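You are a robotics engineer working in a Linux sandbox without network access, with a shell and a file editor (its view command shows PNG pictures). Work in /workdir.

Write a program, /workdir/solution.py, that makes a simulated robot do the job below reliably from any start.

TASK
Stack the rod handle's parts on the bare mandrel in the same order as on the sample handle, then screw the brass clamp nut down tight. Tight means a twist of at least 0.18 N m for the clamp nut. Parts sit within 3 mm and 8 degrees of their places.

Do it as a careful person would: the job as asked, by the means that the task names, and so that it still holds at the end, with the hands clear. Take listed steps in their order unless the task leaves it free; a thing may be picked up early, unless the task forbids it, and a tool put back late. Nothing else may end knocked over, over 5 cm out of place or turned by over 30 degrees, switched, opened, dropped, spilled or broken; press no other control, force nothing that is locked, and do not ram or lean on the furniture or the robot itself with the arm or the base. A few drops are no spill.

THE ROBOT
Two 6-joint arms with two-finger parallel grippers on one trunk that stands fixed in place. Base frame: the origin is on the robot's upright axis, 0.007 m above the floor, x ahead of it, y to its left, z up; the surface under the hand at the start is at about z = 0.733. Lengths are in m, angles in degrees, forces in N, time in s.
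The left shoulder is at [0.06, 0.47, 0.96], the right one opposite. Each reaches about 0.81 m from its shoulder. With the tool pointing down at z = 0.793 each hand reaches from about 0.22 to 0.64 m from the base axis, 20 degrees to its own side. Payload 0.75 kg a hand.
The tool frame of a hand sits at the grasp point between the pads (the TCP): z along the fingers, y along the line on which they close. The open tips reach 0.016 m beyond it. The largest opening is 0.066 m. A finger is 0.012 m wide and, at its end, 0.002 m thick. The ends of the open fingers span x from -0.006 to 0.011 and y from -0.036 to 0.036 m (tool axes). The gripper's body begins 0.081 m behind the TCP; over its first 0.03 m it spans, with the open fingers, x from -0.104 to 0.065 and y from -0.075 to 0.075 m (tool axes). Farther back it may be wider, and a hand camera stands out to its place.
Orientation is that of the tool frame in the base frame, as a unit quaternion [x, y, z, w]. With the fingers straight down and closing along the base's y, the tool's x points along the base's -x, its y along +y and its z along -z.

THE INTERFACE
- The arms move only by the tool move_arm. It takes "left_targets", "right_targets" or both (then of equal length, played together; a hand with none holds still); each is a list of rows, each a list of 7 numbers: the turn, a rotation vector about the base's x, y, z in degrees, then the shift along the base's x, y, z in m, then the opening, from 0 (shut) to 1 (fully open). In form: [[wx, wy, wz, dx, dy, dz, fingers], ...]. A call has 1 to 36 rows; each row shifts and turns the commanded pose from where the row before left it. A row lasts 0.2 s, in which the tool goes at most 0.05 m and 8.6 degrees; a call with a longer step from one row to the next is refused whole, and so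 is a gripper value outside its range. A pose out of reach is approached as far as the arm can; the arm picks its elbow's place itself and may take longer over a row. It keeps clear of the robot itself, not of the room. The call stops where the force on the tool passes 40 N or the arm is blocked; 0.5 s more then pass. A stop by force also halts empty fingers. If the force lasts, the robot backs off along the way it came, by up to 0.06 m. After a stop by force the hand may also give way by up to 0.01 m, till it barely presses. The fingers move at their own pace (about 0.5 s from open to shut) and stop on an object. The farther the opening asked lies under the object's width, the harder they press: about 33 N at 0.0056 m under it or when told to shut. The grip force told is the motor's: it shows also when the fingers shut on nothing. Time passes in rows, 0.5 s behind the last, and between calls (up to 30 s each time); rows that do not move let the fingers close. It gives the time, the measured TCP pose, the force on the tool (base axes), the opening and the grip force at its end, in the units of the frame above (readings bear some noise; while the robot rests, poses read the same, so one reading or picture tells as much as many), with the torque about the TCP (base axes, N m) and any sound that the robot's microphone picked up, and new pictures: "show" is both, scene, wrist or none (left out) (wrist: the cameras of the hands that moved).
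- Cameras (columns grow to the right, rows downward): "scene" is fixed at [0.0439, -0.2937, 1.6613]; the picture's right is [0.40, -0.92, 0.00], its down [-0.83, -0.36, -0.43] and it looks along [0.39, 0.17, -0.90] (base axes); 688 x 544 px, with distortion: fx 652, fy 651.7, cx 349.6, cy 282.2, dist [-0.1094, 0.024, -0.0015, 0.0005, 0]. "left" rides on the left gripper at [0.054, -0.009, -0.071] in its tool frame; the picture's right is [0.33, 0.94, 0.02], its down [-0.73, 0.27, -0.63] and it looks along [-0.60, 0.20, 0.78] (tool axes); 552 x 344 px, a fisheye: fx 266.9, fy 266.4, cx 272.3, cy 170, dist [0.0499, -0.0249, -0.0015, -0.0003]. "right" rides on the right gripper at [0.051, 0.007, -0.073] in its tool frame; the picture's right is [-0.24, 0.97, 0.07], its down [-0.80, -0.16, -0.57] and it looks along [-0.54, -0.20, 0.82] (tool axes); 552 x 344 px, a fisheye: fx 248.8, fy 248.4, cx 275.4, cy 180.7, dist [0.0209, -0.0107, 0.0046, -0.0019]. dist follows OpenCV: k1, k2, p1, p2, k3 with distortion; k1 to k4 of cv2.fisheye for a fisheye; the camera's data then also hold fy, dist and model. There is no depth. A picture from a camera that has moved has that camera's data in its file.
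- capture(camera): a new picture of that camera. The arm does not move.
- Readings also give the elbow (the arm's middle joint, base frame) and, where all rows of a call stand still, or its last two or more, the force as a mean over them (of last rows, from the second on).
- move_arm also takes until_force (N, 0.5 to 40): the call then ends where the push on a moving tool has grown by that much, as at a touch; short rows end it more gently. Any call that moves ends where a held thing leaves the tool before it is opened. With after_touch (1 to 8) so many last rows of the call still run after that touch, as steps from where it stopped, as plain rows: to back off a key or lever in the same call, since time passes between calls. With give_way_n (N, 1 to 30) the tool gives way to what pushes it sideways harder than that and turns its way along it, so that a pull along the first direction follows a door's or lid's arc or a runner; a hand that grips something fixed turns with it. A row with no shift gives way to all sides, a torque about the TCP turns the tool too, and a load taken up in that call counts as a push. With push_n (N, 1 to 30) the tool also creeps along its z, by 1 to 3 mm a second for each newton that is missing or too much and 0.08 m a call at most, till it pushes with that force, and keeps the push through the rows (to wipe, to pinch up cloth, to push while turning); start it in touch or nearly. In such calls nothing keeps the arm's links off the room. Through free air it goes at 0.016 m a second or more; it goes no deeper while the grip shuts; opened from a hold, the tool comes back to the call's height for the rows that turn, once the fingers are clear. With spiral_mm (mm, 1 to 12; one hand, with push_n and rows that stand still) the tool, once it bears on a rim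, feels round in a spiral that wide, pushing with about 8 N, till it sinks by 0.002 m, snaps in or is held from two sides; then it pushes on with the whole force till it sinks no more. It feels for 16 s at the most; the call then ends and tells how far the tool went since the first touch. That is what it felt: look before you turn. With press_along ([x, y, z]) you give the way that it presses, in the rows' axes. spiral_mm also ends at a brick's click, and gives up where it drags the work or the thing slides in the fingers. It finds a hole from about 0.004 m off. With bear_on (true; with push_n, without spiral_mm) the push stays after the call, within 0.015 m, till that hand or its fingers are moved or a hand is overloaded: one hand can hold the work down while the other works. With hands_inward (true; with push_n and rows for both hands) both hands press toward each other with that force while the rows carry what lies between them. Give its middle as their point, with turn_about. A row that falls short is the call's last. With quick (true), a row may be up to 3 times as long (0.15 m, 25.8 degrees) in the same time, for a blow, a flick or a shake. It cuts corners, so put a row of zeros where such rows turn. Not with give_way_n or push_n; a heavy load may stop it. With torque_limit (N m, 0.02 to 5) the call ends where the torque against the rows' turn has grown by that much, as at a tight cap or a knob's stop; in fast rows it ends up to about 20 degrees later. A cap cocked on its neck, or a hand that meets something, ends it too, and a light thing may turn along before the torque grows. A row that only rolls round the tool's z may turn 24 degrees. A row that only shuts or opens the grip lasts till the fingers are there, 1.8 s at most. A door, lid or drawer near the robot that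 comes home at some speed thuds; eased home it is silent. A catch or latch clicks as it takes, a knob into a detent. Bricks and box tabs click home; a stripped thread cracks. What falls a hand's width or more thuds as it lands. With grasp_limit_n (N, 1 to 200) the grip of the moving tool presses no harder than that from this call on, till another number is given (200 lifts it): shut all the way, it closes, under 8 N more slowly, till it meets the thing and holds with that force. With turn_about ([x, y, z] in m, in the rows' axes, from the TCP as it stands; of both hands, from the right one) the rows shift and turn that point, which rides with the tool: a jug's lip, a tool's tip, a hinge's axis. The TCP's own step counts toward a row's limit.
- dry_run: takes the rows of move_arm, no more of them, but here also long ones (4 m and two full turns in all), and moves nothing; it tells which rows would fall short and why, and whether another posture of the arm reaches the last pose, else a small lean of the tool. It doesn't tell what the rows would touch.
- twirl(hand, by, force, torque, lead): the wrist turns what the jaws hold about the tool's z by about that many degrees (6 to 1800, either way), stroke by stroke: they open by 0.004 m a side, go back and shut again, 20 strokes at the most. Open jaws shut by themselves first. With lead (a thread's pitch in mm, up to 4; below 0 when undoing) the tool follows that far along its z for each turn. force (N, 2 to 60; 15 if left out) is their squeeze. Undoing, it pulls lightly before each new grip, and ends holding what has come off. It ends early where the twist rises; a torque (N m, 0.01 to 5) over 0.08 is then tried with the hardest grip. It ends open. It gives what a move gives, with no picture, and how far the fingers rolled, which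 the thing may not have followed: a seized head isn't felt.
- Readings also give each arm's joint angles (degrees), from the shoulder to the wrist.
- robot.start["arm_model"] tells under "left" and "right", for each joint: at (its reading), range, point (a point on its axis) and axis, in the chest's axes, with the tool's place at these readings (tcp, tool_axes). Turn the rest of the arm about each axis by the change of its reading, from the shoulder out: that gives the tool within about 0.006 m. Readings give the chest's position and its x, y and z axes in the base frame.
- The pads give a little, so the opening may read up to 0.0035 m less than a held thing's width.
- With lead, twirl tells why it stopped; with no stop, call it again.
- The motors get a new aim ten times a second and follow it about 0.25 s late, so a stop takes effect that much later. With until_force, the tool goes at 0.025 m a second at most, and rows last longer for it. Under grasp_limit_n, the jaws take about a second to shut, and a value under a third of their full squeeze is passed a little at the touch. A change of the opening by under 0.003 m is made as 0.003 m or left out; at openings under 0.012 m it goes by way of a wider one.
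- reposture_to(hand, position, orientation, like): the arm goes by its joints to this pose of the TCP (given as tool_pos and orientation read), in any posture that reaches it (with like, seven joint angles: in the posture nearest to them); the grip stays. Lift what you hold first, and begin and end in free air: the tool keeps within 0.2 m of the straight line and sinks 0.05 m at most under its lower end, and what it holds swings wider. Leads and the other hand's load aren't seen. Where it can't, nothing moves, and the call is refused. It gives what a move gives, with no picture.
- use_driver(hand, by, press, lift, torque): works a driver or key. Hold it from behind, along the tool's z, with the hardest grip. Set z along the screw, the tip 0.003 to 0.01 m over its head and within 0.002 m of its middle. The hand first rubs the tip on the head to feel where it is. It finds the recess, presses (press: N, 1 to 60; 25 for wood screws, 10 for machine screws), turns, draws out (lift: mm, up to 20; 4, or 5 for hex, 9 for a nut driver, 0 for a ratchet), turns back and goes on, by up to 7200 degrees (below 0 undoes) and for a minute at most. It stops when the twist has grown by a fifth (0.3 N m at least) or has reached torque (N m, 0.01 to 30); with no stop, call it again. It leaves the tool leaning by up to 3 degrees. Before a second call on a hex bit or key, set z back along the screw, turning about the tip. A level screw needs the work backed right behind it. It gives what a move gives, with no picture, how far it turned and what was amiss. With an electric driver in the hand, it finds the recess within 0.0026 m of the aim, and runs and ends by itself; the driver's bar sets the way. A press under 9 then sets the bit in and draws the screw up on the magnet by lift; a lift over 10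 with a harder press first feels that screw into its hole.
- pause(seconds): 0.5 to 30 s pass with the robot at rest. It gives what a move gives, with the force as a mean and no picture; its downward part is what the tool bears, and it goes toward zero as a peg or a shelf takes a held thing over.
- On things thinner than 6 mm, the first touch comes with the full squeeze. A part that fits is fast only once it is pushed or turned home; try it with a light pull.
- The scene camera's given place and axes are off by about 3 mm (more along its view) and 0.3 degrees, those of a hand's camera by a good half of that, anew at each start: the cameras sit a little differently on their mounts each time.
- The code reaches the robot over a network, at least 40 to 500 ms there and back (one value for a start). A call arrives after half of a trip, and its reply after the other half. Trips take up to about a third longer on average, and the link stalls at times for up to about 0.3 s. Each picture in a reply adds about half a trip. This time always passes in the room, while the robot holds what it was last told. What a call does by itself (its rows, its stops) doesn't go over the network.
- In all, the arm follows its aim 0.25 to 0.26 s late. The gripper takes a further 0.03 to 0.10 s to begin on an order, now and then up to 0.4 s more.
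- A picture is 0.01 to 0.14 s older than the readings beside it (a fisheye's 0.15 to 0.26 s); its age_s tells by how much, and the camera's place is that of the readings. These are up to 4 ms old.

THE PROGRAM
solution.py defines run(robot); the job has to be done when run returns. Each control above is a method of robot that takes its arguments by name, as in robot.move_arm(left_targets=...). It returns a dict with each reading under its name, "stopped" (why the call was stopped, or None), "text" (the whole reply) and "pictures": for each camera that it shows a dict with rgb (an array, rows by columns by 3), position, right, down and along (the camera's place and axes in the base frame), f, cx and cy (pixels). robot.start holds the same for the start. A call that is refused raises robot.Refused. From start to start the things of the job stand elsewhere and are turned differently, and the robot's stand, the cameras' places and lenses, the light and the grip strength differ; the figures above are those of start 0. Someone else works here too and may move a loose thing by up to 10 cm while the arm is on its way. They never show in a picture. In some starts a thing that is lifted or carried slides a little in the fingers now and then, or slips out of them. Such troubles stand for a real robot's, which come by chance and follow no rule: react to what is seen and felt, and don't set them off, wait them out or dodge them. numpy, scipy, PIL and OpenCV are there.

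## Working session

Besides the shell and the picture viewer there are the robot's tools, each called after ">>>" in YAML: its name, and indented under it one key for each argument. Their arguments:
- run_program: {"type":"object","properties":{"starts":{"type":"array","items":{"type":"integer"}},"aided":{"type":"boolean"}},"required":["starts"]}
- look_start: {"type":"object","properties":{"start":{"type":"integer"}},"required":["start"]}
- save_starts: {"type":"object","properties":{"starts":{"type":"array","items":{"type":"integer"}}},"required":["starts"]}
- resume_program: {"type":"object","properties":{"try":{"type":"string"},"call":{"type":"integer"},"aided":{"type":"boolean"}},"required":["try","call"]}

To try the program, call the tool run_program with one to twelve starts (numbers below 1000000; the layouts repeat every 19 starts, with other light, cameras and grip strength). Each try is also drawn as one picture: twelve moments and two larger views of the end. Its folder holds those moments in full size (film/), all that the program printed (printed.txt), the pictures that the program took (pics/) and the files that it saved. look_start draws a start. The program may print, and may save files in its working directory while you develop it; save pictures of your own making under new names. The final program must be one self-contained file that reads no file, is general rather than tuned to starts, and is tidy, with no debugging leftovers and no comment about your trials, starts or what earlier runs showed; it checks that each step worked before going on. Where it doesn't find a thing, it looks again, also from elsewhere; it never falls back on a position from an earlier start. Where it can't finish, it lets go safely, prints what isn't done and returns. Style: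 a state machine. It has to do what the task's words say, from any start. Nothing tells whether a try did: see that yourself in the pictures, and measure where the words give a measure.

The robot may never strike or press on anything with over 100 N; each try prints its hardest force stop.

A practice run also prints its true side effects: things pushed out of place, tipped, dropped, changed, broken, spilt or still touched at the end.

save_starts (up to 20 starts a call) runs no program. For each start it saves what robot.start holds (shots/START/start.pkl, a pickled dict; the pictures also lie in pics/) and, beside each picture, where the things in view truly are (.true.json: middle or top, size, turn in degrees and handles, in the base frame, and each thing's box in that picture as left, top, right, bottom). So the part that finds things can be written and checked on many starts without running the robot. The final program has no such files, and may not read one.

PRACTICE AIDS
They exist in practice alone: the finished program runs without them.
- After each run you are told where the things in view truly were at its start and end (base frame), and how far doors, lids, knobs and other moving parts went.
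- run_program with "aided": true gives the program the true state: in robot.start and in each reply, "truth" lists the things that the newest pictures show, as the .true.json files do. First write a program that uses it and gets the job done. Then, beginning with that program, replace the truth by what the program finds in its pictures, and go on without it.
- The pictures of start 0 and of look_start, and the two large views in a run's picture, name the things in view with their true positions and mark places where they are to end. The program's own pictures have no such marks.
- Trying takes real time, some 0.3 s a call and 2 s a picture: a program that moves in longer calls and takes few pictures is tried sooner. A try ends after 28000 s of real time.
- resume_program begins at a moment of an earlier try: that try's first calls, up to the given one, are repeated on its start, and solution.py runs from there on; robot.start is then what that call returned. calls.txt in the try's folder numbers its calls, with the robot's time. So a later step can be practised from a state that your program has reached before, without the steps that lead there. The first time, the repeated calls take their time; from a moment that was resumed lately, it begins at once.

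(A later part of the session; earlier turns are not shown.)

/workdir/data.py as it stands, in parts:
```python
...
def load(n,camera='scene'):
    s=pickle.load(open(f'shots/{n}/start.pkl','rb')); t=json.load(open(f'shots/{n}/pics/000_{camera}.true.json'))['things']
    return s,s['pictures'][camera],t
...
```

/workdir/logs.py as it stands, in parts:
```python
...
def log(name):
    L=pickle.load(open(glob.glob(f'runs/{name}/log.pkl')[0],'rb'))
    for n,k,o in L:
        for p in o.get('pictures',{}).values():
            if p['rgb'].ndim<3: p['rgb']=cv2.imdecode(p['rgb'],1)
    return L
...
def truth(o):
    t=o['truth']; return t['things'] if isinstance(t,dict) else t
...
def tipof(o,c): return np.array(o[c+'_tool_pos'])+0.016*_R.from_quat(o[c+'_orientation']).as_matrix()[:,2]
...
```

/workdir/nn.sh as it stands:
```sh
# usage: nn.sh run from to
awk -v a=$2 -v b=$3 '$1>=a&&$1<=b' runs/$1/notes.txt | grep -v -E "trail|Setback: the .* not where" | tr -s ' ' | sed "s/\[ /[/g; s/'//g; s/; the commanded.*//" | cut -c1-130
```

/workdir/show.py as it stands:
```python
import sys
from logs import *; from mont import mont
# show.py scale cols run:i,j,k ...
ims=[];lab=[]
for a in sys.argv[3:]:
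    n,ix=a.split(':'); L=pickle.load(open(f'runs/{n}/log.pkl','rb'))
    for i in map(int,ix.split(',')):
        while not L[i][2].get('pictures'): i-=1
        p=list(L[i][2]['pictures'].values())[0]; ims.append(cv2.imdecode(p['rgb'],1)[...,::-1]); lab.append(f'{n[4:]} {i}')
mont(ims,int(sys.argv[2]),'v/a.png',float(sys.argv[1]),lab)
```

>>> run_program:
  starts: [3,4,6,8,9,11,12,13,14,15,16,17]
  aided: true

```text
start 3: the program ran to its end; ended at 1776 s after 945 calls; force stops 0; side effects: none; picture: runs/034_start3/film.png
truly, at the start (base frame, m): mandrel stand middle [0.326, 0.091, 0.861], turned -179.0 degrees; butt ring middle [0.322, 0.218, 0.756], turned 141.0 degrees; trim ring middle [0.227, 0.274, 0.753], turned 33.0 degrees; long cork grip middle [0.401, -0.023, 0.771], turned 21.0 degrees; burl ring middle [0.299, -0.044, 0.755], turned 168.0 degrees; trim ring middle [0.332, 0.011, 0.753], turned 10.0 degrees; rod reel seat middle [0.357, -0.065, 0.777], turned -52.0 degrees; trim ring middle [0.229, 0.105, 0.753], turned 64.0 degrees; short cork grip middle [0.22, -0.026, 0.761], turned -18.0 degrees; burl ring middle [0.355, -0.178, 0.755], turned -120.0 degrees; winding check middle [0.241, 0.193, 0.754], turned 10.0 degrees; clamp nut middle [0.291, -0.097, 0.756], turned 14.0 degrees; lid middle [0.514, 0.112, 0.959], turned -112.0 degrees; sample rod handle middle [0.408, 0.226, 0.863], turned -102.0 degrees; water bottle middle [0.514, 0.112, 0.856], turned -112.0 degrees; spooler plug middle [0.526, 0.206, 0.811], turned -91.0 degrees
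truly, at the end (base frame, m): mandrel stand middle [0.275, 0.135, 0.861], turned -50.0 degrees; butt ring middle [0.275, 0.135, 0.776], turned 3.0 degrees; trim ring middle [0.276, 0.135, 0.786], turned -179.0 degrees; long cork grip middle [0.275, 0.135, 0.812], turned -124.0 degrees; burl ring middle [0.275, 0.136, 0.84], turned -11.0 degrees; trim ring middle [0.274, 0.136, 0.849], turned 116.0 degrees; rod reel seat middle [0.275, 0.135, 0.881], turned -66.0 degrees; trim ring middle [0.275, 0.135, 0.912], turned -71.0 degrees; short cork grip middle [0.275, 0.135, 0.928], turned 58.0 degrees; burl ring middle [0.275, 0.135, 0.945], turned -135.0 degrees; winding check middle [0.275, 0.135, 0.955], turned -25.0 degrees; clamp nut middle [0.275, 0.135, 0.967], turned -113.0 degrees; take-up spool middle [0.485, -0.562, 0.833], turned -21.0 degrees; motor shaft middle [0.502, -0.518, 0.833], turned to -0.0 degrees (shut 0.0, open 360.0); line guide middle [0.574, -0.53, 0.851], slid to 0.0 (shut -0.05, open 0.036); power switch middle [0.541, -0.374, 0.851], turned to 12.0 degrees (shut -12.0, open 12.0)
truly, parts that move: power switch turns from -12 (shut) to 12 (open) degrees: 12 at the start, 12 to 12 on the way, 12 at the end; motor shaft turns from 0 (shut) to 360 (open) degrees: -0 at the start, -0 to -0 on the way, -0 at the end; jog button slides from 0 (shut) to 4 (open) mm: -0 at the start, -0 to -0 on the way, -0 at the end; speed dial turns from 0 (shut) to 240 (open) degrees: 0 at the start, 0 to 0 on the way, 0 at the end; line guide slides from -50 (shut) to 36 (open) mm: 0 at the start, 0 to 0 on the way, 0 at the end; run switch turns from -22 (shut) to 22 (open) degrees: -22 at the start, -22 to -22 on the way, -22 at the end
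814 tighten [0.0, 0.04, 0.04, 0.06, 0.0, 0.06, 0.05, 0.04, 0.04, 0.04, 0.05, 0.03, 0.04, 0.04, 0.09, 0.02, 0.07] -14.4
814 Setback: the nut is not down tight
866 tighten [0.0, 0.07, 0.05, 0.04, 0.02, 0.09, 0.05, 0.06, 0.06, 0.03, 0.03, 0.01, 0.05, 0.03, 0.02, 0.02, 0.05] -14.8
866 Setback: the nut is not down tight
934 tighten [0.0, 0.19, 0.17, 0.08, 0.12, 0.14, 0.11, 0.12, 0.1, 0.12, 0.15, 0.05, 0.14, 0.1, 0.12, 0.13, 0.13] -15.9
943 tighten [0.0, 0.23, 0.27, 0.25, 0.29] -15.9
945 Done: the handle is stacked and the nut is tight.

start 4: the program ran to its end; ended at 1676 s after 919 calls; force stops 0; side effects: none; picture: runs/034_start4/film.png
truly, at the start (base frame, m): mandrel stand middle [0.321, 0.133, 0.849], turned -163.0 degrees; butt ring middle [0.367, -0.038, 0.743], turned 4.0 degrees; trim ring middle [0.244, 0.255, 0.74], turned 103.0 degrees; long cork grip middle [0.437, 0.059, 0.759], turned 63.0 degrees; burl ring middle [0.31, -0.035, 0.742], turned -64.0 degrees; trim ring middle [0.334, -0.11, 0.74], turned -47.0 degrees; rod reel seat middle [0.306, 0.031, 0.764], turned -164.0 degrees; trim ring middle [0.38, 0.271, 0.74], turned -34.0 degrees; short cork grip middle [0.339, 0.219, 0.748], turned -36.0 degrees; burl ring middle [0.454, 0.146, 0.742], turned 162.0 degrees; winding check middle [0.379, -0.113, 0.741], turned 34.0 degrees; clamp nut middle [0.372, 0.021, 0.743], turned 152.0 degrees; lid middle [0.521, 0.168, 0.946], turned -21.0 degrees; sample rod handle middle [0.456, 0.266, 0.85], turned -87.0 degrees; water bottle middle [0.521, 0.168, 0.843], turned -21.0 degrees; spooler plug middle [0.559, 0.256, 0.798], turned -85.0 degrees
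truly, at the end (base frame, m): mandrel stand middle [0.266, 0.172, 0.849], turned -29.0 degrees; butt ring middle [0.266, 0.172, 0.763], turned 150.0 degrees; trim ring middle [0.266, 0.172, 0.773], turned 25.0 degrees; long cork grip middle [0.266, 0.172, 0.799], turned -87.0 degrees; burl ring middle [0.266, 0.172, 0.827], turned 75.0 degrees; trim ring middle [0.266, 0.172, 0.836], turned -14.0 degrees; rod reel seat middle [0.266, 0.172, 0.868], turned -105.0 degrees; trim ring middle [0.266, 0.172, 0.899], turned 166.0 degrees; short cork grip middle [0.266, 0.172, 0.915], turned -53.0 degrees; burl ring middle [0.266, 0.172, 0.933], turned -99.0 degrees; winding check middle [0.266, 0.172, 0.943], turned 141.0 degrees; clamp nut middle [0.266, 0.172, 0.959], turned -163.0 degrees; take-up spool middle [0.593, -0.511, 0.82], turned -15.0 degrees; sample rod handle middle [0.456, 0.266, 0.85], turned -87.0 degrees
truly, parts that move: power switch turns from -12 (shut) to 12 (open) degrees: 12 at the start, 12 to 12 on the way, 12 at the end; speed dial turns from 0 (shut) to 240 (open) degrees: 0 at the start, 0 to 0 on the way, 0 at the end; run switch turns from -22 (shut) to 22 (open) degrees: -22 at the start, -22 to -22 on the way, -22 at the end
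752 Setback: the clamp nut is not where it was
837 Setback: the stand is not where it was
852 Setback: the nut is not in sight
859 Setback: the nut is not in sight
866 Setback: the nut is not in sight
873 Setback: the nut is not in sight
880 Setback: the nut is not in sight
887 Setback: the nut is not in sight
894 Setback: the nut is not in sight
902 Setback: the nut is not in sight
909 Setback: the nut is not in sight
916 Setback: the nut is not in sight
919 Not done: the nut is not tight.

start 6: the program ran to its end; ended at 1801 s after 1025 calls; force stops 0; side effects: none; picture: runs/034_start6/film.png
truly, at the start (base frame, m): mandrel stand middle [0.497, 0.237, 0.86], turned -103.0 degrees; butt ring middle [0.539, -0.016, 0.748], turned 143.0 degrees; trim ring middle [0.295, 0.267, 0.745], turned 57.0 degrees; long cork grip middle [0.451, -0.119, 0.764], turned 69.0 degrees; burl ring middle [0.434, -0.03, 0.747], turned 48.0 degrees; trim ring middle [0.405, 0.132, 0.745], turned 48.0 degrees; rod reel seat middle [0.466, 0.059, 0.77], turned 98.0 degrees; trim ring middle [0.421, 0.045, 0.745], turned -150.0 degrees; short cork grip middle [0.351, 0.052, 0.753], turned -101.0 degrees; burl ring middle [0.361, 0.19, 0.747], turned -52.0 degrees; winding check middle [0.37, -0.118, 0.746], turned 112.0 degrees; clamp nut middle [0.352, -0.062, 0.748], turned -129.0 degrees; sample rod handle middle [0.379, 0.277, 0.861], turned -77.0 degrees; lid middle [0.552, 0.132, 0.951], turned -83.0 degrees; water bottle middle [0.552, 0.132, 0.847], turned -83.0 degrees; spooler plug middle [0.653, 0.27, 0.803], turned -84.0 degrees
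truly, at the end (base frame, m): mandrel stand middle [0.5, 0.234, 0.86], turned 173.0 degrees; butt ring middle [0.5, 0.234, 0.769], turned -175.0 degrees; trim ring middle [0.5, 0.234, 0.913], turned 94.0 degrees; long cork grip middle [0.5, 0.234, 0.807], turned -116.0 degrees; burl ring middle [0.5, 0.234, 0.949], turned 96.0 degrees; trim ring middle [0.5, 0.234, 0.847], turned 22.0 degrees; rod reel seat middle [0.5, 0.234, 0.88], turned 94.0 degrees; short cork grip middle [0.5, 0.234, 0.93], turned 133.0 degrees; burl ring middle [0.5, 0.234, 0.837], turned -90.0 degrees; winding check middle [0.5, 0.234, 0.96], turned -127.0 degrees; clamp nut middle [0.5, 0.234, 0.972], turned -144.0 degrees; sample rod handle middle [0.379, 0.277, 0.861], turned -77.0 degrees
truly, parts that move: power switch turns from -12 (shut) to 12 (open) degrees: 12 at the start, 12 to 12 on the way, 12 at the end; jog button slides from 0 (shut) to 4 (open) mm: -0 at the start, -0 to -0 on the way, -0 at the end
220 Setback: the long cork is not where it was
592 Setback: the stand is not where it was
945 tighten [0.0, 0.14, 0.14, 0.18, 0.18, 0.14, 0.23, 0.21, 0.26, 0.27, 0.04, 0.17, 0.2, 0.19, 0.14, 0.2, 0.28] -17.8
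968 tighten [0.0, 0.02, -0.0, 0.23, 0.12, 0.26, 0.22, 0.17, 0.13, 0.12, 0.03, 0.2, 0.06, 0.17, 0.29, 0.07, 0.16] -17.8
995 tighten [0.0, 0.27, 0.26, 0.24, 0.22, 0.21, 0.16, 0.09, 0.06, 0.06, 0.18, 0.22, 0.23, 0.18, 0.16, 0.21, 0.12] -17.9
1023 tighten [0.0, 0.09, 0.0, 0.15, 0.15, 0.09, 0.16, 0.25, 0.12, 0.06, 0.15, 0.24, 0.28, 0.12, 0.2, 0.23, 0.23] -18.2
1025 Done: the handle is stacked and the nut is tight.

start 8: the program ran to its end; ended at 2143 s after 1113 calls; force stops 0; side effects: none; picture: runs/034_start8/film.png
truly, at the start (base frame, m): mandrel stand middle [0.395, 0.076, 0.85], turned 86.0 degrees; butt ring middle [0.476, -0.077, 0.744], turned 31.0 degrees; trim ring middle [0.314, 0.173, 0.741], turned -132.0 degrees; long cork grip middle [0.324, -0.087, 0.76], turned 26.0 degrees; burl ring middle [0.394, -0.083, 0.743], turned 105.0 degrees; trim ring middle [0.455, -0.21, 0.741], turned 130.0 degrees; rod reel seat middle [0.455, 0.022, 0.766], turned 110.0 degrees; trim ring middle [0.412, -0.107, 0.741], turned 105.0 degrees; short cork grip middle [0.289, 0.217, 0.75], turned -99.0 degrees; burl ring middle [0.295, -0.055, 0.743], turned -173.0 degrees; winding check middle [0.279, 0.123, 0.742], turned -84.0 degrees; clamp nut middle [0.285, 0.02, 0.745], turned 179.0 degrees; lid middle [0.51, 0.066, 0.948], turned -77.0 degrees; sample rod handle middle [0.449, 0.203, 0.852], turned -104.0 degrees; water bottle middle [0.51, 0.066, 0.844], turned -77.0 degrees; spooler plug middle [0.582, 0.156, 0.8], turned -89.0 degrees
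truly, at the end (base frame, m): mandrel stand middle [0.369, 0.128, 0.85], turned -50.0 degrees; butt ring middle [0.369, 0.129, 0.765], turned 8.0 degrees; trim ring middle [0.369, 0.128, 0.775], turned -126.0 degrees; long cork grip middle [0.369, 0.128, 0.801], turned -81.0 degrees; burl ring middle [0.369, 0.128, 0.934], turned 114.0 degrees; trim ring middle [0.369, 0.128, 0.838], turned 23.0 degrees; rod reel seat middle [0.369, 0.128, 0.87], turned 40.0 degrees; trim ring middle [0.369, 0.128, 0.901], turned -127.0 degrees; short cork grip middle [0.369, 0.128, 0.917], turned 179.0 degrees; burl ring middle [0.369, 0.128, 0.829], turned 54.0 degrees; winding check middle [0.369, 0.128, 0.945], turned 2.0 degrees; clamp nut middle [0.369, 0.128, 0.956], turned 133.0 degrees; take-up spool middle [0.568, -0.613, 0.822], turned -19.0 degrees; motor shaft middle [0.583, -0.569, 0.822], turned to -0.0 degrees (shut 0.0, open 360.0)
truly, parts that move: motor shaft turns from 0 (shut) to 360 (open) degrees: -0 at the start, -0 to -0 on the way, -0 at the end; power switch turns from -12 (shut) to 12 (open) degrees: 12 at the start, 12 to 12 on the way, 12 at the end; jog button slides from 0 (shut) to 4 (open) mm: -0 at the start, -0 to -0 on the way, -0 at the end
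563 Setback: the blue ring is not where it was
860 Setback: the winding check does not go on
1052 Setback: the nut is not in sight
1111 tighten [0.0, 0.15, 0.14, 0.16, 0.18, 0.24, 0.21, 0.25, 0.17, 0.11, 0.21, 0.24, 0.3, 0.32] -10.2
1113 Done: the handle is stacked and the nut is tight.

start 9: the program ran to its end; ended at 1692 s after 960 calls; force stops 0; side effects: none; picture: runs/034_start9/film.png
truly, at the start (base frame, m): mandrel stand middle [0.335, 0.164, 0.865], turned 124.0 degrees; butt ring middle [0.494, 0.084, 0.753], turned -103.0 degrees; trim ring middle [0.37, -0.043, 0.75], turned 23.0 degrees; long cork grip middle [0.487, 0.04, 0.769], turned 65.0 degrees; burl ring middle [0.452, 0.127, 0.752], turned -7.0 degrees; trim ring middle [0.477, -0.022, 0.75], turned -3.0 degrees; rod reel seat middle [0.396, -0.132, 0.775], turned -150.0 degrees; trim ring middle [0.325, 0.009, 0.75], turned 67.0 degrees; short cork grip middle [0.519, 0.159, 0.758], turned -17.0 degrees; burl ring middle [0.531, -0.089, 0.752], turned -4.0 degrees; winding check middle [0.359, -0.162, 0.751], turned 16.0 degrees; clamp nut middle [0.434, -0.078, 0.753], turned 162.0 degrees; lid middle [0.575, 0.104, 0.956], turned -124.0 degrees; water bottle middle [0.575, 0.104, 0.852], turned -124.0 degrees; soaking tub middle [0.636, -0.058, 0.781], turned -89.0 degrees; sample rod handle middle [0.481, 0.246, 0.867], turned -82.0 degrees
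truly, at the end (base frame, m): mandrel stand middle [0.335, 0.163, 0.865], turned 121.0 degrees; butt ring middle [0.335, 0.163, 0.774], turned -89.0 degrees; trim ring middle [0.334, 0.163, 0.92], turned 47.0 degrees; long cork grip middle [0.334, 0.163, 0.813], turned -7.0 degrees; burl ring middle [0.334, 0.163, 0.843], turned -7.0 degrees; trim ring middle [0.334, 0.163, 0.852], turned 64.0 degrees; rod reel seat middle [0.334, 0.163, 0.886], turned -38.0 degrees; trim ring middle [0.335, 0.163, 0.785], turned 95.0 degrees; short cork grip middle [0.334, 0.163, 0.936], turned 106.0 degrees; burl ring middle [0.334, 0.163, 0.955], turned 90.0 degrees; winding check middle [0.334, 0.163, 0.966], turned 125.0 degrees; clamp nut middle [0.335, 0.163, 0.978], turned -152.0 degrees
truly, parts that move: power switch turns from -12 (shut) to 12 (open) degrees: 12 at the start, 12 to 12 on the way, 12 at the end; jog button slides from 0 (shut) to 4 (open) mm: -0 at the start, -0 to -0 on the way, -0 at the end; speed dial turns from 0 (shut) to 240 (open) degrees: 0 at the start, 0 to 0 on the way, 0 at the end
17 Setback: the butt ring is not where it was
91 Setback: the blue ring is not where it was
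465 Setback: the short cork cannot be reached safely
475 Setback: the short cork is not in sight
486 Setback: the short cork is not in sight
715 Setback: the winding check does not go on
958 tighten [0.0, 0.12, 0.11, 0.16, 0.16, 0.2, 0.22, 0.3, 0.26, 0.34] -15.4
960 Done: the handle is stacked and the nut is tight.

start 11: the program ran to its end; ended at 1490 s after 909 calls; force stops 0; side effects: none; picture: runs/034_start11/film.png
truly, at the start (base frame, m): mandrel stand middle [0.446, 0.065, 0.864], turned -96.0 degrees; butt ring middle [0.39, 0.204, 0.752], turned 166.0 degrees; trim ring middle [0.44, -0.179, 0.749], turned 172.0 degrees; long cork grip middle [0.356, 0.045, 0.768], turned -6.0 degrees; burl ring middle [0.339, -0.021, 0.751], turned -75.0 degrees; trim ring middle [0.363, -0.192, 0.749], turned 168.0 degrees; rod reel seat middle [0.386, -0.08, 0.774], turned 43.0 degrees; trim ring middle [0.304, -0.073, 0.749], turned -147.0 degrees; short cork grip middle [0.347, 0.093, 0.758], turned -15.0 degrees; burl ring middle [0.292, -0.039, 0.751], turned -72.0 degrees; winding check middle [0.333, -0.154, 0.75], turned 69.0 degrees; clamp nut middle [0.481, -0.063, 0.752], turned 89.0 degrees; lid middle [0.545, 0.03, 0.955], turned -116.0 degrees; sample rod handle middle [0.507, 0.171, 0.865], turned -79.0 degrees; water bottle middle [0.545, 0.03, 0.851], turned -116.0 degrees; spooler plug middle [0.633, 0.135, 0.807], turned -94.0 degrees
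truly, at the end (base frame, m): mandrel stand middle [0.446, 0.064, 0.864], turned -96.0 degrees; butt ring middle [0.446, 0.065, 0.773], turned 60.0 degrees; trim ring middle [0.447, 0.065, 0.917], turned 103.0 degrees; long cork grip middle [0.446, 0.064, 0.811], turned 176.0 degrees; burl ring middle [0.447, 0.064, 0.841], turned -15.0 degrees; trim ring middle [0.447, 0.065, 0.85], turned -17.0 degrees; rod reel seat middle [0.447, 0.065, 0.884], turned 73.0 degrees; trim ring middle [0.447, 0.065, 0.784], turned -138.0 degrees; short cork grip middle [0.446, 0.064, 0.933], turned 98.0 degrees; burl ring middle [0.446, 0.065, 0.952], turned 48.0 degrees; winding check middle [0.446, 0.064, 0.963], turned -158.0 degrees; clamp nut middle [0.807, -0.317, 0.759], turned 155.0 degrees; take-up spool middle [0.543, -0.628, 0.829], turned -25.0 degrees; motor shaft middle [0.562, -0.586, 0.829], turned to -0.0 degrees (shut 0.0, open 360.0); power switch middle [0.611, -0.444, 0.847], turned to 12.0 degrees (shut -12.0, open 12.0)
truly, parts that move: power switch turns from -12 (shut) to 12 (open) degrees: 12 at the start, 12 to 12 on the way, 12 at the end; jog button slides from 0 (shut) to 4 (open) mm: -0 at the start, -0 to -0 on the way, -0 at the end; motor shaft turns from 0 (shut) to 360 (open) degrees: -0 at the start, -0 to -0 on the way, -0 at the end; speed dial turns from 0 (shut) to 240 (open) degrees: 0 at the start, 0 to 0 on the way, 0 at the end; drag knob turns from 0 (shut) to 240 (open) degrees: 120 at the start, 120 to 120 on the way, 120 at the end
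16 Setback: the butt ring is not where it was
786 Setback: the clamp nut is not on the stack
799 Setback: the clamp nut is not in sight
811 Setback: the clamp nut is not in sight
823 Setback: the clamp nut is not in sight
835 Setback: the clamp nut is not in sight
847 Setback: the clamp nut is not in sight
859 Setback: the clamp nut is not in sight
871 Setback: the clamp nut is not in sight
883 Setback: the clamp nut is not in sight
895 Setback: the clamp nut is not in sight
907 Setback: the clamp nut is not in sight
909 Not done: still to be put on the mandrel: clamp nut
909 Not done: the nut is not tight.

start 12: the program ran to its end; ended at 1895 s after 1064 calls; force stops 0; side effects: none; picture: runs/034_start12/film.png
truly, at the start (base frame, m): mandrel stand middle [0.371, 0.053, 0.848], turned -99.0 degrees; butt ring middle [0.437, -0.16, 0.738], turned 91.0 degrees; trim ring middle [0.286, 0.102, 0.735], turned 51.0 degrees; long cork grip middle [0.359, -0.196, 0.755], turned 61.0 degrees; burl ring middle [0.367, -0.143, 0.737], turned -86.0 degrees; trim ring middle [0.341, 0.226, 0.735], turned -28.0 degrees; rod reel seat middle [0.416, -0.208, 0.76], turned -6.0 degrees; trim ring middle [0.458, -0.087, 0.735], turned -144.0 degrees; short cork grip middle [0.445, 0.194, 0.744], turned -88.0 degrees; burl ring middle [0.346, 0.159, 0.737], turned -75.0 degrees; winding check middle [0.312, -0.09, 0.736], turned 30.0 degrees; clamp nut middle [0.381, -0.089, 0.739], turned -28.0 degrees; sample rod handle middle [0.532, 0.16, 0.849], turned -123.0 degrees; power switch middle [0.604, -0.457, 0.834], turned to 12.0 degrees (shut -12.0, open 12.0); lid middle [0.615, 0.04, 0.942], turned -72.0 degrees; jog button middle [0.604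, -0.456, 0.808], slid to -0.0 (shut 0.0, open 0.004)
truly, at the end (base frame, m): mandrel stand middle [0.368, 0.054, 0.848], turned -112.0 degrees; butt ring middle [0.368, 0.054, 0.759], turned -26.0 degrees; trim ring middle [0.368, 0.054, 0.77], turned -26.0 degrees; long cork grip middle [0.368, 0.054, 0.797], turned 116.0 degrees; burl ring middle [0.368, 0.054, 0.935], turned -167.0 degrees; trim ring middle [0.368, 0.054, 0.835], turned 1.0 degrees; rod reel seat middle [0.368, 0.054, 0.868], turned -42.0 degrees; trim ring middle [0.368, 0.054, 0.901], turned 0.0 degrees; short cork grip middle [0.368, 0.054, 0.917], turned 8.0 degrees; burl ring middle [0.368, 0.054, 0.826], turned -20.0 degrees; winding check middle [0.368, 0.054, 0.946], turned 45.0 degrees; clamp nut middle [0.368, 0.054, 0.958], turned -114.0 degrees; take-up spool middle [0.535, -0.641, 0.816], turned -25.0 degrees; motor shaft middle [0.554, -0.598, 0.816], turned to -0.0 degrees (shut 0.0, open 360.0); power switch middle [0.604, -0.457, 0.834], turned to 12.0 degrees (shut -12.0, open 12.0)
truly, parts that move: power switch turns from -12 (shut) to 12 (open) degrees: 12 at the start, 12 to 12 on the way, 12 at the end; jog button slides from 0 (shut) to 4 (open) mm: -0 at the start, -0 to -0 on the way, -0 at the end; speed dial turns from 0 (shut) to 240 (open) degrees: 0 at the start, 0 to 0 on the way, 0 at the end; motor shaft turns from 0 (shut) to 360 (open) degrees: -0 at the start, -0 to -0 on the way, -0 at the end
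357 Setback: the burl ring does not go on
990 Setback: stopped in row 14 (left hand): the held thing left the tool; the comma
1062 tighten [0.0, 0.07, 0.09, 0.12, 0.17, 0.2, 0.25, 0.23, 0.26, 0.34] -15.9
1064 Done: the handle is stacked and the nut is tight.

start 13: the program ran to its end; ended at 1288 s after 635 calls; force stops 0; side effects: none; picture: runs/034_start13/film.png
truly, at the start (base frame, m): mandrel stand middle [0.35, 0.106, 0.843], turned -54.0 degrees; butt ring middle [0.228, 0.08, 0.737], turned -133.0 degrees; trim ring middle [0.339, -0.199, 0.735], turned -74.0 degrees; long cork grip middle [0.284, -0.107, 0.753], turned -114.0 degrees; burl ring middle [0.312, -0.047, 0.736], turned 144.0 degrees; trim ring middle [0.221, 0.232, 0.735], turned 158.0 degrees; rod reel seat middle [0.264, -0.042, 0.759], turned 62.0 degrees; trim ring middle [0.408, -0.054, 0.735], turned -96.0 degrees; short cork grip middle [0.444, 0.216, 0.743], turned -16.0 degrees; burl ring middle [0.293, 0.267, 0.736], turned -173.0 degrees; winding check middle [0.222, -0.061, 0.735], turned -95.0 degrees; clamp nut middle [0.332, -0.136, 0.738], turned -39.0 degrees; lid middle [0.524, 0.121, 0.941], turned -28.0 degrees; sample rod handle middle [0.374, 0.231, 0.845], turned -100.0 degrees; spooler plug middle [0.548, 0.208, 0.793], turned -91.0 degrees; water bottle middle [0.524, 0.121, 0.837], turned -28.0 degrees
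truly, at the end (base frame, m): mandrel stand middle [0.35, 0.106, 0.843], turned -54.0 degrees; butt ring middle [0.35, 0.106, 0.758], turned -122.0 degrees; trim ring middle [0.35, 0.106, 0.768], turned -79.0 degrees; long cork grip middle [0.35, 0.107, 0.794], turned 33.0 degrees; burl ring middle [0.35, 0.106, 0.821], turned 96.0 degrees; trim ring middle [0.35, 0.107, 0.831], turned 163.0 degrees; rod reel seat middle [0.35, 0.107, 0.862], turned -39.0 degrees; trim ring middle [0.35, 0.106, 0.894], turned 63.0 degrees; short cork grip middle [0.445, 0.215, 0.743], turned -16.0 degrees; burl ring middle [0.293, 0.267, 0.736], turned -173.0 degrees; winding check middle [0.222, -0.061, 0.735], turned -95.0 degrees; clamp nut middle [0.332, -0.136, 0.738], turned -39.0 degrees; take-up spool middle [0.499, -0.559, 0.815], turned -21.0 degrees; motor shaft middle [0.516, -0.515, 0.815], turned to -0.0 degrees (shut 0.0, open 360.0); line guide middle [0.588, -0.528, 0.832], slid to 0.0 (shut -0.05, open 0.036); power switch middle [0.557, -0.371, 0.833], turned to 12.0 degrees (shut -12.0, open 12.0)
truly, parts that move: power switch turns from -12 (shut) to 12 (open) degrees: 12 at the start, 12 to 12 on the way, 12 at the end; drag knob turns from 0 (shut) to 240 (open) degrees: 120 at the start, 120 to 120 on the way, 120 at the end; motor shaft turns from 0 (shut) to 360 (open) degrees: -0 at the start, -0 to -0 on the way, -0 at the end; speed dial turns from 0 (shut) to 240 (open) degrees: 0 at the start, 0 to 0 on the way, 0 at the end; jog button slides from 0 (shut) to 4 (open) mm: -0 at the start, -0 to -0 on the way, -0 at the end; line guide slides from -50 (shut) to 36 (open) mm: 0 at the start, 0 to 0 on the way, 0 at the end
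340 Setback: the red ring is not where it was
507 Setback: the short cork is not where it was
519 Setback: the short cork is not in sight
530 Setback: the short cork is not in sight
538 Setback: the short cork is not where it was
550 Setback: the short cork is not in sight
561 Setback: the short cork is not in sight
570 Setback: the short cork is not where it was
582 Setback: the short cork is not in sight
593 Setback: the short cork is not in sight
621 Setback: the short cork is not where it was
633 Setback: the short cork is not in sight
635 Not done: still to be put on the mandrel: burl ring, short cork, winding check, clamp nut
635 Not done: the nut is not tight.

start 14: the program ran to its end; ended at 376 s after 105 calls; force stops 9, the hardest at 59 N; side effects: none; picture: runs/034_start14/film.png
truly, at the start (base frame, m): mandrel stand middle [0.372, 0.097, 0.856], turned -68.0 degrees; butt ring middle [0.49, 0.124, 0.748], turned -50.0 degrees; trim ring middle [0.328, 0.195, 0.745], turned 110.0 degrees; long cork grip middle [0.336, -0.102, 0.764], turned -143.0 degrees; burl ring middle [0.383, -0.061, 0.747], turned -5.0 degrees; trim ring middle [0.39, -0.18, 0.745], turned 51.0 degrees; rod reel seat middle [0.257, -0.074, 0.77], turned -174.0 degrees; trim ring middle [0.341, -0.248, 0.745], turned -143.0 degrees; short cork grip middle [0.358, -0.011, 0.754], turned -43.0 degrees; burl ring middle [0.284, -0.021, 0.747], turned -102.0 degrees; winding check middle [0.292, 0.166, 0.746], turned -174.0 degrees; clamp nut middle [0.423, -0.01, 0.749], turned 143.0 degrees; lid middle [0.492, 0.039, 0.951], turned -75.0 degrees; water bottle middle [0.492, 0.039, 0.848], turned -75.0 degrees; soaking tub middle [0.547, -0.093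, 0.779], turned -88.0 degrees; sample rod handle middle [0.4, 0.201, 0.858], turned -88.0 degrees
truly, at the end (base frame, m): mandrel stand middle [0.372, 0.097, 0.856], turned -68.0 degrees; butt ring middle [0.49, 0.124, 0.748], turned -50.0 degrees; trim ring middle [0.328, 0.195, 0.745], turned 110.0 degrees; long cork grip middle [0.336, -0.102, 0.764], turned -143.0 degrees; burl ring middle [0.383, -0.061, 0.747], turned -5.0 degrees; trim ring middle [0.39, -0.18, 0.745], turned 51.0 degrees; rod reel seat middle [0.257, -0.074, 0.77], turned -174.0 degrees; trim ring middle [0.341, -0.248, 0.745], turned -143.0 degrees; short cork grip middle [0.358, -0.011, 0.754], turned -43.0 degrees; burl ring middle [0.284, -0.021, 0.747], turned -102.0 degrees; winding check middle [0.292, 0.166, 0.746], turned -174.0 degrees; clamp nut middle [0.423, -0.01, 0.749], turned 143.0 degrees; take-up spool middle [0.55, -0.611, 0.825], turned -18.0 degrees; motor shaft middle [0.564, -0.567, 0.825], turned to -0.0 degrees (shut 0.0, open 360.0); power switch middle [0.596, -0.42, 0.844], turned to 12.0 degrees (shut -12.0, open 12.0)
truly, parts that move: power switch turns from -12 (shut) to 12 (open) degrees: 12 at the start, 12 to 12 on the way, 12 at the end; motor shaft turns from 0 (shut) to 360 (open) degrees: -0 at the start, -0 to -0 on the way, -0 at the end
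19 Setback: the butt ring is not where it was
27 Setback: the butt ring is not where it was
36 Setback: stopped in row 3 (left hand): the force on the tool passed its limit a
48 Setback: stopped in row 4 (left hand): the force on the tool passed its limit a
55 Setback: stopped in row 4 (left hand): the force on the tool passed its limit a
62 Setback: stopped in row 4 (left hand): the force on the tool passed its limit a
69 Setback: stopped in row 4 (left hand): the force on the tool passed its limit a
76 Setback: stopped in row 4 (left hand): the force on the tool passed its limit a
83 Setback: stopped in row 4 (left hand): the force on the tool passed its limit a
90 Setback: stopped in row 4 (left hand): the force on the tool passed its limit a
99 Setback: stopped in row 4 (left hand): the force on the tool passed its limit a
102 Setback: out of reach
105 Not done: still to be put on the mandrel: butt ring, blue ring, blue ring, red ring, burl ring, burl ring, long 
105 Not done: the nut is not tight.

start 15: the program ran to its end; ended at 1379 s after 737 calls; force stops 0; side effects: none; picture: runs/034_start15/film.png
truly, at the start (base frame, m): mandrel stand middle [0.295, -0.025, 0.852], turned 104.0 degrees; butt ring middle [0.339, -0.3, 0.744], turned 17.0 degrees; trim ring middle [0.217, 0.001, 0.741], turned 170.0 degrees; long cork grip middle [0.223, -0.086, 0.76], turned 59.0 degrees; burl ring middle [0.381, -0.167, 0.743], turned 91.0 degrees; trim ring middle [0.381, -0.025, 0.741], turned 77.0 degrees; rod reel seat middle [0.284, -0.172, 0.766], turned 111.0 degrees; trim ring middle [0.323, -0.241, 0.741], turned -166.0 degrees; short cork grip middle [0.322, 0.155, 0.75], turned -121.0 degrees; burl ring middle [0.284, 0.081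, 0.743], turned -83.0 degrees; winding check middle [0.438, 0.048, 0.742], turned -78.0 degrees; clamp nut middle [0.355, -0.089, 0.745], turned 158.0 degrees; lid middle [0.505, -0.045, 0.947], turned -114.0 degrees; sample rod handle middle [0.386, 0.111, 0.854], turned -94.0 degrees; soaking tub middle [0.492, -0.183, 0.776], turned -94.0 degrees; water bottle middle [0.505, -0.045, 0.844], turned -114.0 degrees
truly, at the end (base frame, m): mandrel stand middle [0.273, -0.052, 0.852], turned -79.0 degrees; butt ring middle [0.273, -0.053, 0.765], turned 178.0 degrees; trim ring middle [0.273, -0.052, 0.904], turned -137.0 degrees; long cork grip middle [0.272, -0.052, 0.802], turned 173.0 degrees; burl ring middle [0.273, -0.052, 0.83], turned -46.0 degrees; trim ring middle [0.273, -0.052, 0.84], turned -56.0 degrees; rod reel seat middle [0.273, -0.052, 0.872], turned -116.0 degrees; trim ring middle [0.273, -0.053, 0.775], turned -2.0 degrees; short cork grip middle [0.273, -0.052, 0.92], turned -47.0 degrees; burl ring middle [0.272, -0.052, 0.938], turned 101.0 degrees; winding check middle [0.273, -0.052, 0.949], turned 163.0 degrees; clamp nut middle [0.273, -0.052, 0.961], turned 118.0 degrees; motor shaft middle [0.462, -0.656, 0.821], turned to -0.0 degrees (shut 0.0, open 360.0); power switch middle [0.508, -0.514, 0.84], turned to 12.0 degrees (shut -12.0, open 12.0); take-up spool middle [0.443, -0.699, 0.821], turned -24.0 degrees; jog button middle [0.509, -0.512, 0.813], slid to -0.0 (shut 0.0, open 0.004)
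truly, parts that move: power switch turns from -12 (shut) to 12 (open) degrees: 12 at the start, 12 to 12 on the way, 12 at the end; jog button slides from 0 (shut) to 4 (open) mm: -0 at the start, -0 to -0 on the way, -0 at the end; line guide slides from -50 (shut) to 36 (open) mm: 0 at the start, 0 to 0 on the way, 0 at the end; run switch turns from -22 (shut) to 22 (open) degrees: -22 at the start, -22 to -22 on the way, -22 at the end; speed dial turns from 0 (shut) to 240 (open) degrees: 0 at the start, 0 to 0 on the way, 0 at the end; motor shaft turns from 0 (shut) to 360 (open) degrees: -0 at the start, -0 to -0 on the way, -0 at the end
546 Setback: the nut is not in sight
551 Setback: the stand is not where it was
665 tighten [0.0, 0.14, 0.14, 0.16, 0.18, 0.2, 0.21, 0.15, 0.19, 0.24, 0.26, 0.23, 0.17, 0.23, 0.25, 0.24, 0.17] -22.9
688 tighten [0.0, 0.1, 0.26, 0.09, 0.06, 0.08, 0.09, 0.06, 0.11, 0.09, 0.05, 0.11, 0.09, 0.1, 0.11, 0.08, 0.14] -23.1
714 tighten [0.0, 0.01, 0.03, 0.08, 0.02, 0.06, 0.02, 0.07, 0.07, 0.14, 0.16, -0.01, 0.01, 0.07, 0.17, -0.01, 0.16] -22.6
735 tighten [0.0, 0.01, 0.02, 0.05, 0.23, 0.04, 0.17, 0.04, 0.17, -0.0, 0.26, 0.03, 0.01, 0.14, 0.04, 0.05, 0.07] -23.0
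737 Done: the handle is stacked and the nut is tight.

start 16: the program ran to its end; ended at 1239 s after 641 calls; force stops 0; side effects: none; picture: runs/034_start16/film.png
truly, at the start (base frame, m): mandrel stand middle [0.402, 0.064, 0.85], turned 85.0 degrees; butt ring middle [0.269, -0.092, 0.737], turned -86.0 degrees; trim ring middle [0.294, 0.08, 0.734], turned -100.0 degrees; long cork grip middle [0.389, -0.055, 0.754], turned 115.0 degrees; burl ring middle [0.237, -0.131, 0.736], turned -174.0 degrees; trim ring middle [0.248, 0.05, 0.734], turned 156.0 degrees; rod reel seat middle [0.375, -0.172, 0.76], turned 75.0 degrees; trim ring middle [0.242, -0.204, 0.734], turned -121.0 degrees; short cork grip middle [0.274, 0.166, 0.743], turned 171.0 degrees; burl ring middle [0.36, 0.221, 0.736], turned -115.0 degrees; winding check middle [0.296, -0.008, 0.735], turned -44.0 degrees; clamp nut middle [0.313, -0.136, 0.738], turned 36.0 degrees; lid middle [0.469, -0.029, 0.94], turned -88.0 degrees; sample rod handle middle [0.468, 0.153, 0.851], turned -100.0 degrees; water bottle middle [0.469, -0.029, 0.837], turned -88.0 degrees; spooler plug middle [0.581, 0.093, 0.792], turned -96.0 degrees
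truly, at the end (base frame, m): mandrel stand middle [0.402, 0.064, 0.85], turned 85.0 degrees; butt ring middle [0.402, 0.064, 0.759], turned 72.0 degrees; trim ring middle [0.402, 0.064, 0.77], turned -97.0 degrees; long cork grip middle [0.402, 0.064, 0.797], turned -21.0 degrees; burl ring middle [0.422, 0.045, 0.767], turned -82.0 degrees; trim ring middle [0.402, 0.064, 0.836], turned -35.0 degrees; rod reel seat middle [0.402, 0.064, 0.87], turned 138.0 degrees; trim ring middle [0.402, 0.064, 0.903], turned -107.0 degrees; short cork grip middle [0.402, 0.064, 0.92], turned 128.0 degrees; burl ring middle [0.402, 0.064, 0.826], turned -111.0 degrees; winding check middle [0.296, -0.008, 0.735], turned -44.0 degrees; clamp nut middle [0.313, -0.136, 0.738], turned 36.0 degrees; take-up spool middle [0.462, -0.667, 0.814], turned -27.0 degrees; motor shaft middle [0.483, -0.625, 0.814], turned to -0.0 degrees (shut 0.0, open 360.0); power switch middle [0.537, -0.485, 0.833], turned to 12.0 degrees (shut -12.0, open 12.0); line guide middle [0.554, -0.644, 0.832], slid to 0.0 (shut -0.05, open 0.036)
truly, parts that move: power switch turns from -12 (shut) to 12 (open) degrees: 12 at the start, 12 to 12 on the way, 12 at the end; jog button slides from 0 (shut) to 4 (open) mm: -0 at the start, -0 to -0 on the way, -0 at the end; speed dial turns from 0 (shut) to 240 (open) degrees: 0 at the start, 0 to 0 on the way, 0 at the end; motor shaft turns from 0 (shut) to 360 (open) degrees: -0 at the start, -0 to -0 on the way, -0 at the end; run switch turns from -22 (shut) to 22 (open) degrees: -22 at the start, -22 to -22 on the way, -22 at the end; line guide slides from -50 (shut) to 36 (open) mm: 0 at the start, 0 to 0 on the way, 0 at the end
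43 Setback: the butt ring is not where it was
518 Setback: stopped in row 2 (left hand): the held thing left the tool; the comman
531 Setback: the burl ring is not in sight
543 Setback: the burl ring is not in sight
555 Setback: the burl ring is not in sight
567 Setback: the burl ring is not in sight
579 Setback: the burl ring is not in sight
591 Setback: the burl ring is not in sight
603 Setback: the burl ring is not in sight
615 Setback: the burl ring is not in sight
627 Setback: the burl ring is not in sight
639 Setback: the burl ring is not in sight
641 Not done: still to be put on the mandrel: burl ring, winding check, clamp nut
641 Not done: the nut is not tight.

start 17: the program ran to its end; ended at 1182 s after 616 calls; force stops 0; side effects: none; picture: runs/034_start17/film.png
truly, at the start (base frame, m): mandrel stand middle [0.45, -0.062, 0.853], turned -11.0 degrees; butt ring middle [0.264, -0.241, 0.747], turned 17.0 degrees; trim ring middle [0.385, 0.153, 0.744], turned -124.0 degrees; long cork grip middle [0.337, -0.201, 0.763], turned -30.0 degrees; burl ring middle [0.415, -0.294, 0.746], turned -147.0 degrees; trim ring middle [0.279, -0.133, 0.744], turned 10.0 degrees; rod reel seat middle [0.411, -0.18, 0.768], turned -21.0 degrees; trim ring middle [0.317, -0.021, 0.744], turned 135.0 degrees; short cork grip middle [0.364, 0.063, 0.753], turned 72.0 degrees; burl ring middle [0.265, 0.026, 0.746], turned -37.0 degrees; winding check middle [0.439, -0.239, 0.745], turned 74.0 degrees; clamp nut middle [0.31, -0.081, 0.748], turned 48.0 degrees; sample rod handle middle [0.478, 0.125, 0.854], turned -77.0 degrees; lid middle [0.589, -0.014, 0.951], turned -84.0 degrees; water bottle middle [0.589, -0.014, 0.847], turned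 -84.0 degrees; spooler plug middle [0.599, 0.073, 0.802], turned -89.0 degrees
truly, at the end (base frame, m): mandrel stand middle [0.449, -0.03, 0.853], turned -28.0 degrees; butt ring middle [0.449, -0.029, 0.767], turned -91.0 degrees; trim ring middle [0.449, -0.03, 0.903], turned -49.0 degrees; long cork grip middle [0.449, -0.03, 0.803], turned -41.0 degrees; burl ring middle [0.449, -0.03, 0.831], turned -142.0 degrees; trim ring middle [0.449, -0.03, 0.84], turned -128.0 degrees; rod reel seat middle [0.449, -0.03, 0.872], turned -65.0 degrees; trim ring middle [0.449, -0.03, 0.777], turned -51.0 degrees; short cork grip middle [0.449, -0.029, 0.919], turned 17.0 degrees; burl ring middle [0.449, -0.03, 0.937], turned 163.0 degrees; winding check middle [0.449, -0.03, 0.947], turned 62.0 degrees; clamp nut middle [0.449, -0.03, 0.965], turned 16.0 degrees; motor shaft middle [0.594, -0.651, 0.825], turned to -0.0 degrees (shut 0.0, open 360.0)
truly, parts that move: power switch turns from -12 (shut) to 12 (open) degrees: 12 at the start, 12 to 12 on the way, 12 at the end; jog button slides from 0 (shut) to 4 (open) mm: -0 at the start, -0 to -0 on the way, -0 at the end; speed dial turns from 0 (shut) to 240 (open) degrees: 0 at the start, 0 to 0 on the way, 0 at the end; drag knob turns from 0 (shut) to 240 (open) degrees: 120 at the start, 120 to 120 on the way, 120 at the end; motor shaft turns from 0 (shut) to 360 (open) degrees: -0 at the start, -0 to -0 on the way, -0 at the end
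20 Setback: the butt ring is not where it was
240 Setback: the blue ring is not where it was
394 Setback: the winding check sits askew in the fingers
510 Setback: the nut is not in sight
571 Setback: out of reach
577 Setback: out of reach
583 Setback: out of reach
589 Setback: out of reach
595 Setback: out of reach
601 Setback: out of reach
607 Setback: out of reach
613 Setback: out of reach
616 Not done: the nut is not tight.
```

```bash
cd /workdir; cat nl2.py nl3.py; grep -n "hub" runs/034*/notes.txt | cut -c10-90
```

```text
import sys,pickle,numpy as np
from logs import *
np.set_printoptions(precision=1,suppress=True)
name,a,b=sys.argv[1],int(sys.argv[2]),int(sys.argv[3]); L=pickle.load(open(f'runs/{name}/log.pkl','rb')); st=int(sys.argv[4]) if len(sys.argv)>4 else 1
for i in range(a,min(b,len(L)),st):
    n,k,o=L[i]; side=k.get('hand') or ('left' if 'left_targets' in k else 'right')
    if n in('capture','start'): continue
    T={t['name']:t for t in truth(o)}; N,M=T.get('clamp nut'),T.get('mandrel stand')
    fz=np.array(o.get(side+'_mean force',o[side+'_force']))
    s=f"{i} w{o[side+'_grip_width']*1000:.1f} g{o[side+'_finger_force']:.0f} F{fz.round()} M{o[side+'_moment'][2]:.2f} q{np.array(o[side+'_joint angles'])[[1,3,4,5,6]]}"
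    if N and M: s+=f" nut z{N['centre'][2]*1000:.0f} y{N['yaw']:.0f} st y{M['yaw']:.0f} t{M['tilt']:.0f} h{((tipof(o,side)-N['centre'])*1000).round()}"
    print(s.replace('. ',' ').replace('.]',']').replace('  ',' '),'STOP' if o['stopped'] else '')
import sys,pickle,numpy as np
from logs import *
L=pickle.load(open(f'runs/{sys.argv[1]}/log.pkl','rb')); a=int(sys.argv[2]); out=[]; prev=None; start=None
w=lambda d:(d+270)%360-270
for i in range(max(a,1),len(L)):
    n,k,o=L[i]
    if n!='move_arm': continue
    side='left' if 'left_targets' in k else 'right'
    T={t['name']:t for t in truth(o)}; N,M=T.get('clamp nut'),T.get('mandrel stand')
    if not(N and M): continue
    shut=k[side+'_targets'][-1][6]==0
    if shut and start is None: start=prev
    if not shut and start is not None:
        out.append(f"{i}:{-w(N['yaw']-start[0]['yaw']):.0f}/{-w(M['yaw']-start[1]['yaw']):.0f}"); start=None
    prev=N,M
print(' '.join(out))
start12/notes.txt:321:928 hub [ 3.7 -2.9 -1.6] -0.0034118575600833394
start12/notes.txt:358:998 hub [ 5.  -3.4  5.9] -0.0034118575600833394
start12/notes.txt:380:1034 hub [ 4.1 -2.   5.8] -0.0034118575600833394
start15/notes.txt:217:510 hub [-3.4  0.9 -3.1] 0.00016280845044275535
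start15/notes.txt:246:567 hub [-3.2  0.6  8.6] 0.00016280845044275535
start15/notes.txt:286:633 hub [-0.8  0.6 11.6] 0.00016280845044275535
start17/notes.txt:224:471 hub [-0.1 -2.2 -2.2] -0.0018502907298666845
start17/notes.txt:263:518 hub [ -0.6  -2.5 -19.9] -0.0018502907298666845
start3/notes.txt:282:718 hub [-4.1 -0.1 -4.3] -0.0011482130950891513
start3/notes.txt:323:786 hub [-3.7 -0.5  8.4] -0.0011482130950891513
start3/notes.txt:336:822 hub [-4.1 -1.2  8.7] -0.0011482130950891513
start3/notes.txt:348:837 hub [-3.6 -0.2  6.6] -0.0011482130950891513
start3/notes.txt:359:874 hub [-3.8 -1.3 11.1] -0.0011482130950891513
start3/notes.txt:383:906 hub [-3.6 -2.   8.9] -0.0011482130950891513
start4/notes.txt:288:791 hub [-2.3  1.8 -4.8] 0.00014443844176802422
start6/notes.txt:305:817 hub [ 0.5  0.2 -1.6] -0.00042543288972378933
start6/notes.txt:361:902 hub [-0.2  1.2  4.9] -0.00042543288972378933
start8/notes.txt:379:963 hub [-0.7 -0.4 -3.5] -0.0003020211571638741
start8/notes.txt:454:1068 hub [-1.8 -1.1  2.2] -0.0003020211571638741
start8/notes.txt:466:1084 hub [-0.8  0.  -2.3] -0.0003020211571638741
start9/notes.txt:340:877 hub [-0.1 -1.2  2.6] -0.0008744184839435063
start9/notes.txt:380:936 hub [ 0.1 -0.7  6.3] -0.0008744184839435063
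```

```bash
cd /workdir && cat > nl4.py <<'E'
import sys,pickle,numpy as np
from logs import *
np.set_printoptions(precision=0,suppress=True)
name,a,b=sys.argv[1],int(sys.argv[2]),int(sys.argv[3]); L=pickle.load(open(f'runs/{name}/log.pkl','rb')); p=None
from scipy.spatial.transform import Rotation as Ro
for i in range(a,min(b,len(L))):
    n,k,o=L[i]
    if n!='move_arm': continue
    side='left' if 'left_targets' in k else 'right'; T={t['name']:t for t in truth(o)}; N,M=T.get('clamp nut'),T.get('mandrel stand')
    if not(N and M): continue
    c=np.array(M['centre'][:2])*1000; d=c-(c if p is None else p); p=c; F=np.array(o.get(side+'_mean force',o[side+'_force']))
    s=f"{i} w{o[side+'_grip_width']*1000:.0f} q6={o[side+'_joint angles'][6]:.0f} F{F} z{N['centre'][2]*1000:.0f} y{N['yaw']:.0f}/{M['yaw']:.0f} t{M['tilt']:.0f} d{d} h{(tipof(o,side)-N['centre'])*1000}"
    print(s.replace('. ',' ').replace('.]',']').replace('  ',' ').replace('[ ','['),'STOP' if o['stopped'] else '')
E
python nl4.py 034_start4 789 828; sh nn.sh 034_start4 789 828 | grep -v " nut " | cut -c1-60
```

```text
789 w46 q6=-3 F[1 -0 3] z962 y168/-163 t0 d[0 0] h[-3 -8 6] 
790 w46 q6=-90 F[-4 5 -1] z962 y168/-163 t0 d[0 0] h[-4 -4 2] 
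791 w46 q6=90 F[3 -3 2] z962 y168/-163 t0 d[0 0] h[-3 -8 -2] 
792 w46 q6=0 F[0 -1 0] z962 y168/-163 t0 d[0 0] h[-4 -8 -2] 
793 w46 q6=-3 F[3 -4 2] z962 y168/-163 t0 d[0 0] h[-2 -7 -8] 
794 w46 q6=89 F[2 -2 1] z962 y168/-163 t0 d[0 0] h[-1 -7 -9] 
795 w46 q6=89 F[2 -2 1] z962 y168/-163 t0 d[0 0] h[-4 -8 -9] 
796 w25 q6=90 F[2 -2 1] z962 y168/-163 t0 d[0 0] h[-7 -7 -10] 
797 w25 q6=-89 F[-1 3 -4] z962 y-9/163 t1 d[-1 1] h[-5 -5 -11] 
798 w46 q6=-89 F[-1 2 -6] z963 y-9/163 t2 d[-4 4] h[2 -13 -12] 
799 w46 q6=89 F[-0 0 -2] z962 y-9/163 t0 d[3 -2] h[-4 -10 -11] 
800 w46 q6=89 F[-0 0 -1] z962 y-9/163 t0 d[0 0] h[-6 -9 -11] 
801 w25 q6=89 F[0 -1 -0] z962 y-9/163 t0 d[1 -1] h[-7 -7 -11] 
802 w25 q6=-89 F[-3 3 -5] z962 y175/54 t1 d[-2 1] h[-5 -5 -11] 
803 w46 q6=-89 F[-2 2 -9] z962 y176/55 t1 d[-9 8] h[2 -13 -11] 
804 w46 q6=88 F[1 -0 0] z963 y-134/56 t2 d[-2 -2] h[8 -9 -12] 
805 w46 q6=89 F[4 -3 0] z963 y-133/57 t2 d[0 0] h[8 -9 -12] 
806 w46 q6=89 F[3 -2 -1] z963 y-133/57 t2 d[0 1] h[7 -10 -12] 
807 w46 q6=89 F[0 -2 -9] z963 y-133/57 t2 d[0 0] h[6 -11 -11] 
808 w46 q6=89 F[4 -4 -7] z963 y-132/57 t2 d[0 -1] h[6 -10 -11] 
809 w46 q6=89 F[4 -5 -11] z963 y-132/57 t2 d[0 0] h[6 -10 -11] 
810 w46 q6=89 F[7 -8 -11] z964 y-132/57 t4 d[-3 3] h[6 -10 -10] 
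811 w46 q6=90 F[5 -6 -13] z966 y-132/58 t3 d[-9 -1] h[5 -10 -10] 
812 w46 q6=90 F[5 -7 -12] z969 y-132/57 t5 d[-4 5] h[5 -10 -10] 
813 w46 q6=91 F[5 -6 -13] z971 y-133/57 t3 d[-4 -3] h[4 -10 -11] 
814 w46 q6=91 F[5 -6 -12] z973 y-133/57 t5 d[-5 4] h[5 -10 -11] 
815 w46 q6=92 F[4 -6 -13] z976 y-132/57 t3 d[-5 -1] h[4 -10 -13] 
816 w46 q6=92 F[4 -7 -11] z980 y-132/57 t4 d[-2 2] h[5 -10 -12] 
817 w46 q6=92 F[5 -7 -12] z982 y-132/57 t3 d[-6 0] h[4 -10 -12] 
818 w24 q6=92 F[5 -6 -10] z981 y-132/57 t4 d[5 -8] h[-2 -1 -12] 
819 w24 q6=-89 F[1 -2 -8] z981 y48/-122 t5 d[7 10] h[-13 -9 -11] 
820 w46 q6=-89 F[1 -2 -15] z982 y48/-123 t4 d[-5 8] h[-7 -17 -12] 
821 w46 q6=89 F[5 -7 -11] z976 y-136/54 t4 d[10 -37] h[-8 7 -7] 
822 w46 q6=89 F[4 -5 -12] z976 y-136/54 t3 d[3 -8] h[-8 7 -7] 
823 w46 q6=90 F[4 -5 -12] z977 y-136/54 t3 d[0 -13] h[-7 7 -8] 
824 w46 q6=91 F[3 -5 -12] z978 y-136/54 t3 d[1 -12] h[-7 6 -9] 
825 w46 q6=92 F[3 -5 -11] z980 y-136/54 t3 d[0 -12] h[-6  6 -11] 
826 w25 q6=92 F[4 -6 -9] z978 y-136/54 t3 d[-6 8] h[-1 -3 -9] 
827 w25 q6=-89 F[-1 1 -9] z979 y44/-126 t3 d[10 8] h[-10 -10 -10] 
791 sync [0.5 -0.2] [-0.4 0.1 0.5 0.4 -1.6]
791 hub [-2.3 1.8 -4.8] 0.00014443844176802422
794 centre [3.1 1.5 -9.8]
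795 centre [-0.1 1. -10.1]
799 centre [-0.3 2.5 -11.1]
800 centre [-1. 0.5 -10.9]
804 centre [10.6 9.6 -12.9]
811 centre [7.6 9.5 -11.1]
813 centre [7.2 9.5 -11.2]
815 centre [7.7 9.7 -11.8]
821 centre [6.9 -13. -9. ]
822 centre [6.9 -12.8 -9.1]
823 centre [6.8 -12.5 -9.7]
824 centre [6.9 -12.8 -10.4]
```

```bash
cd /workdir && python show.py 0.9 3 034_start4:795,799,804,811,815,821
```

```text
(no output)
```

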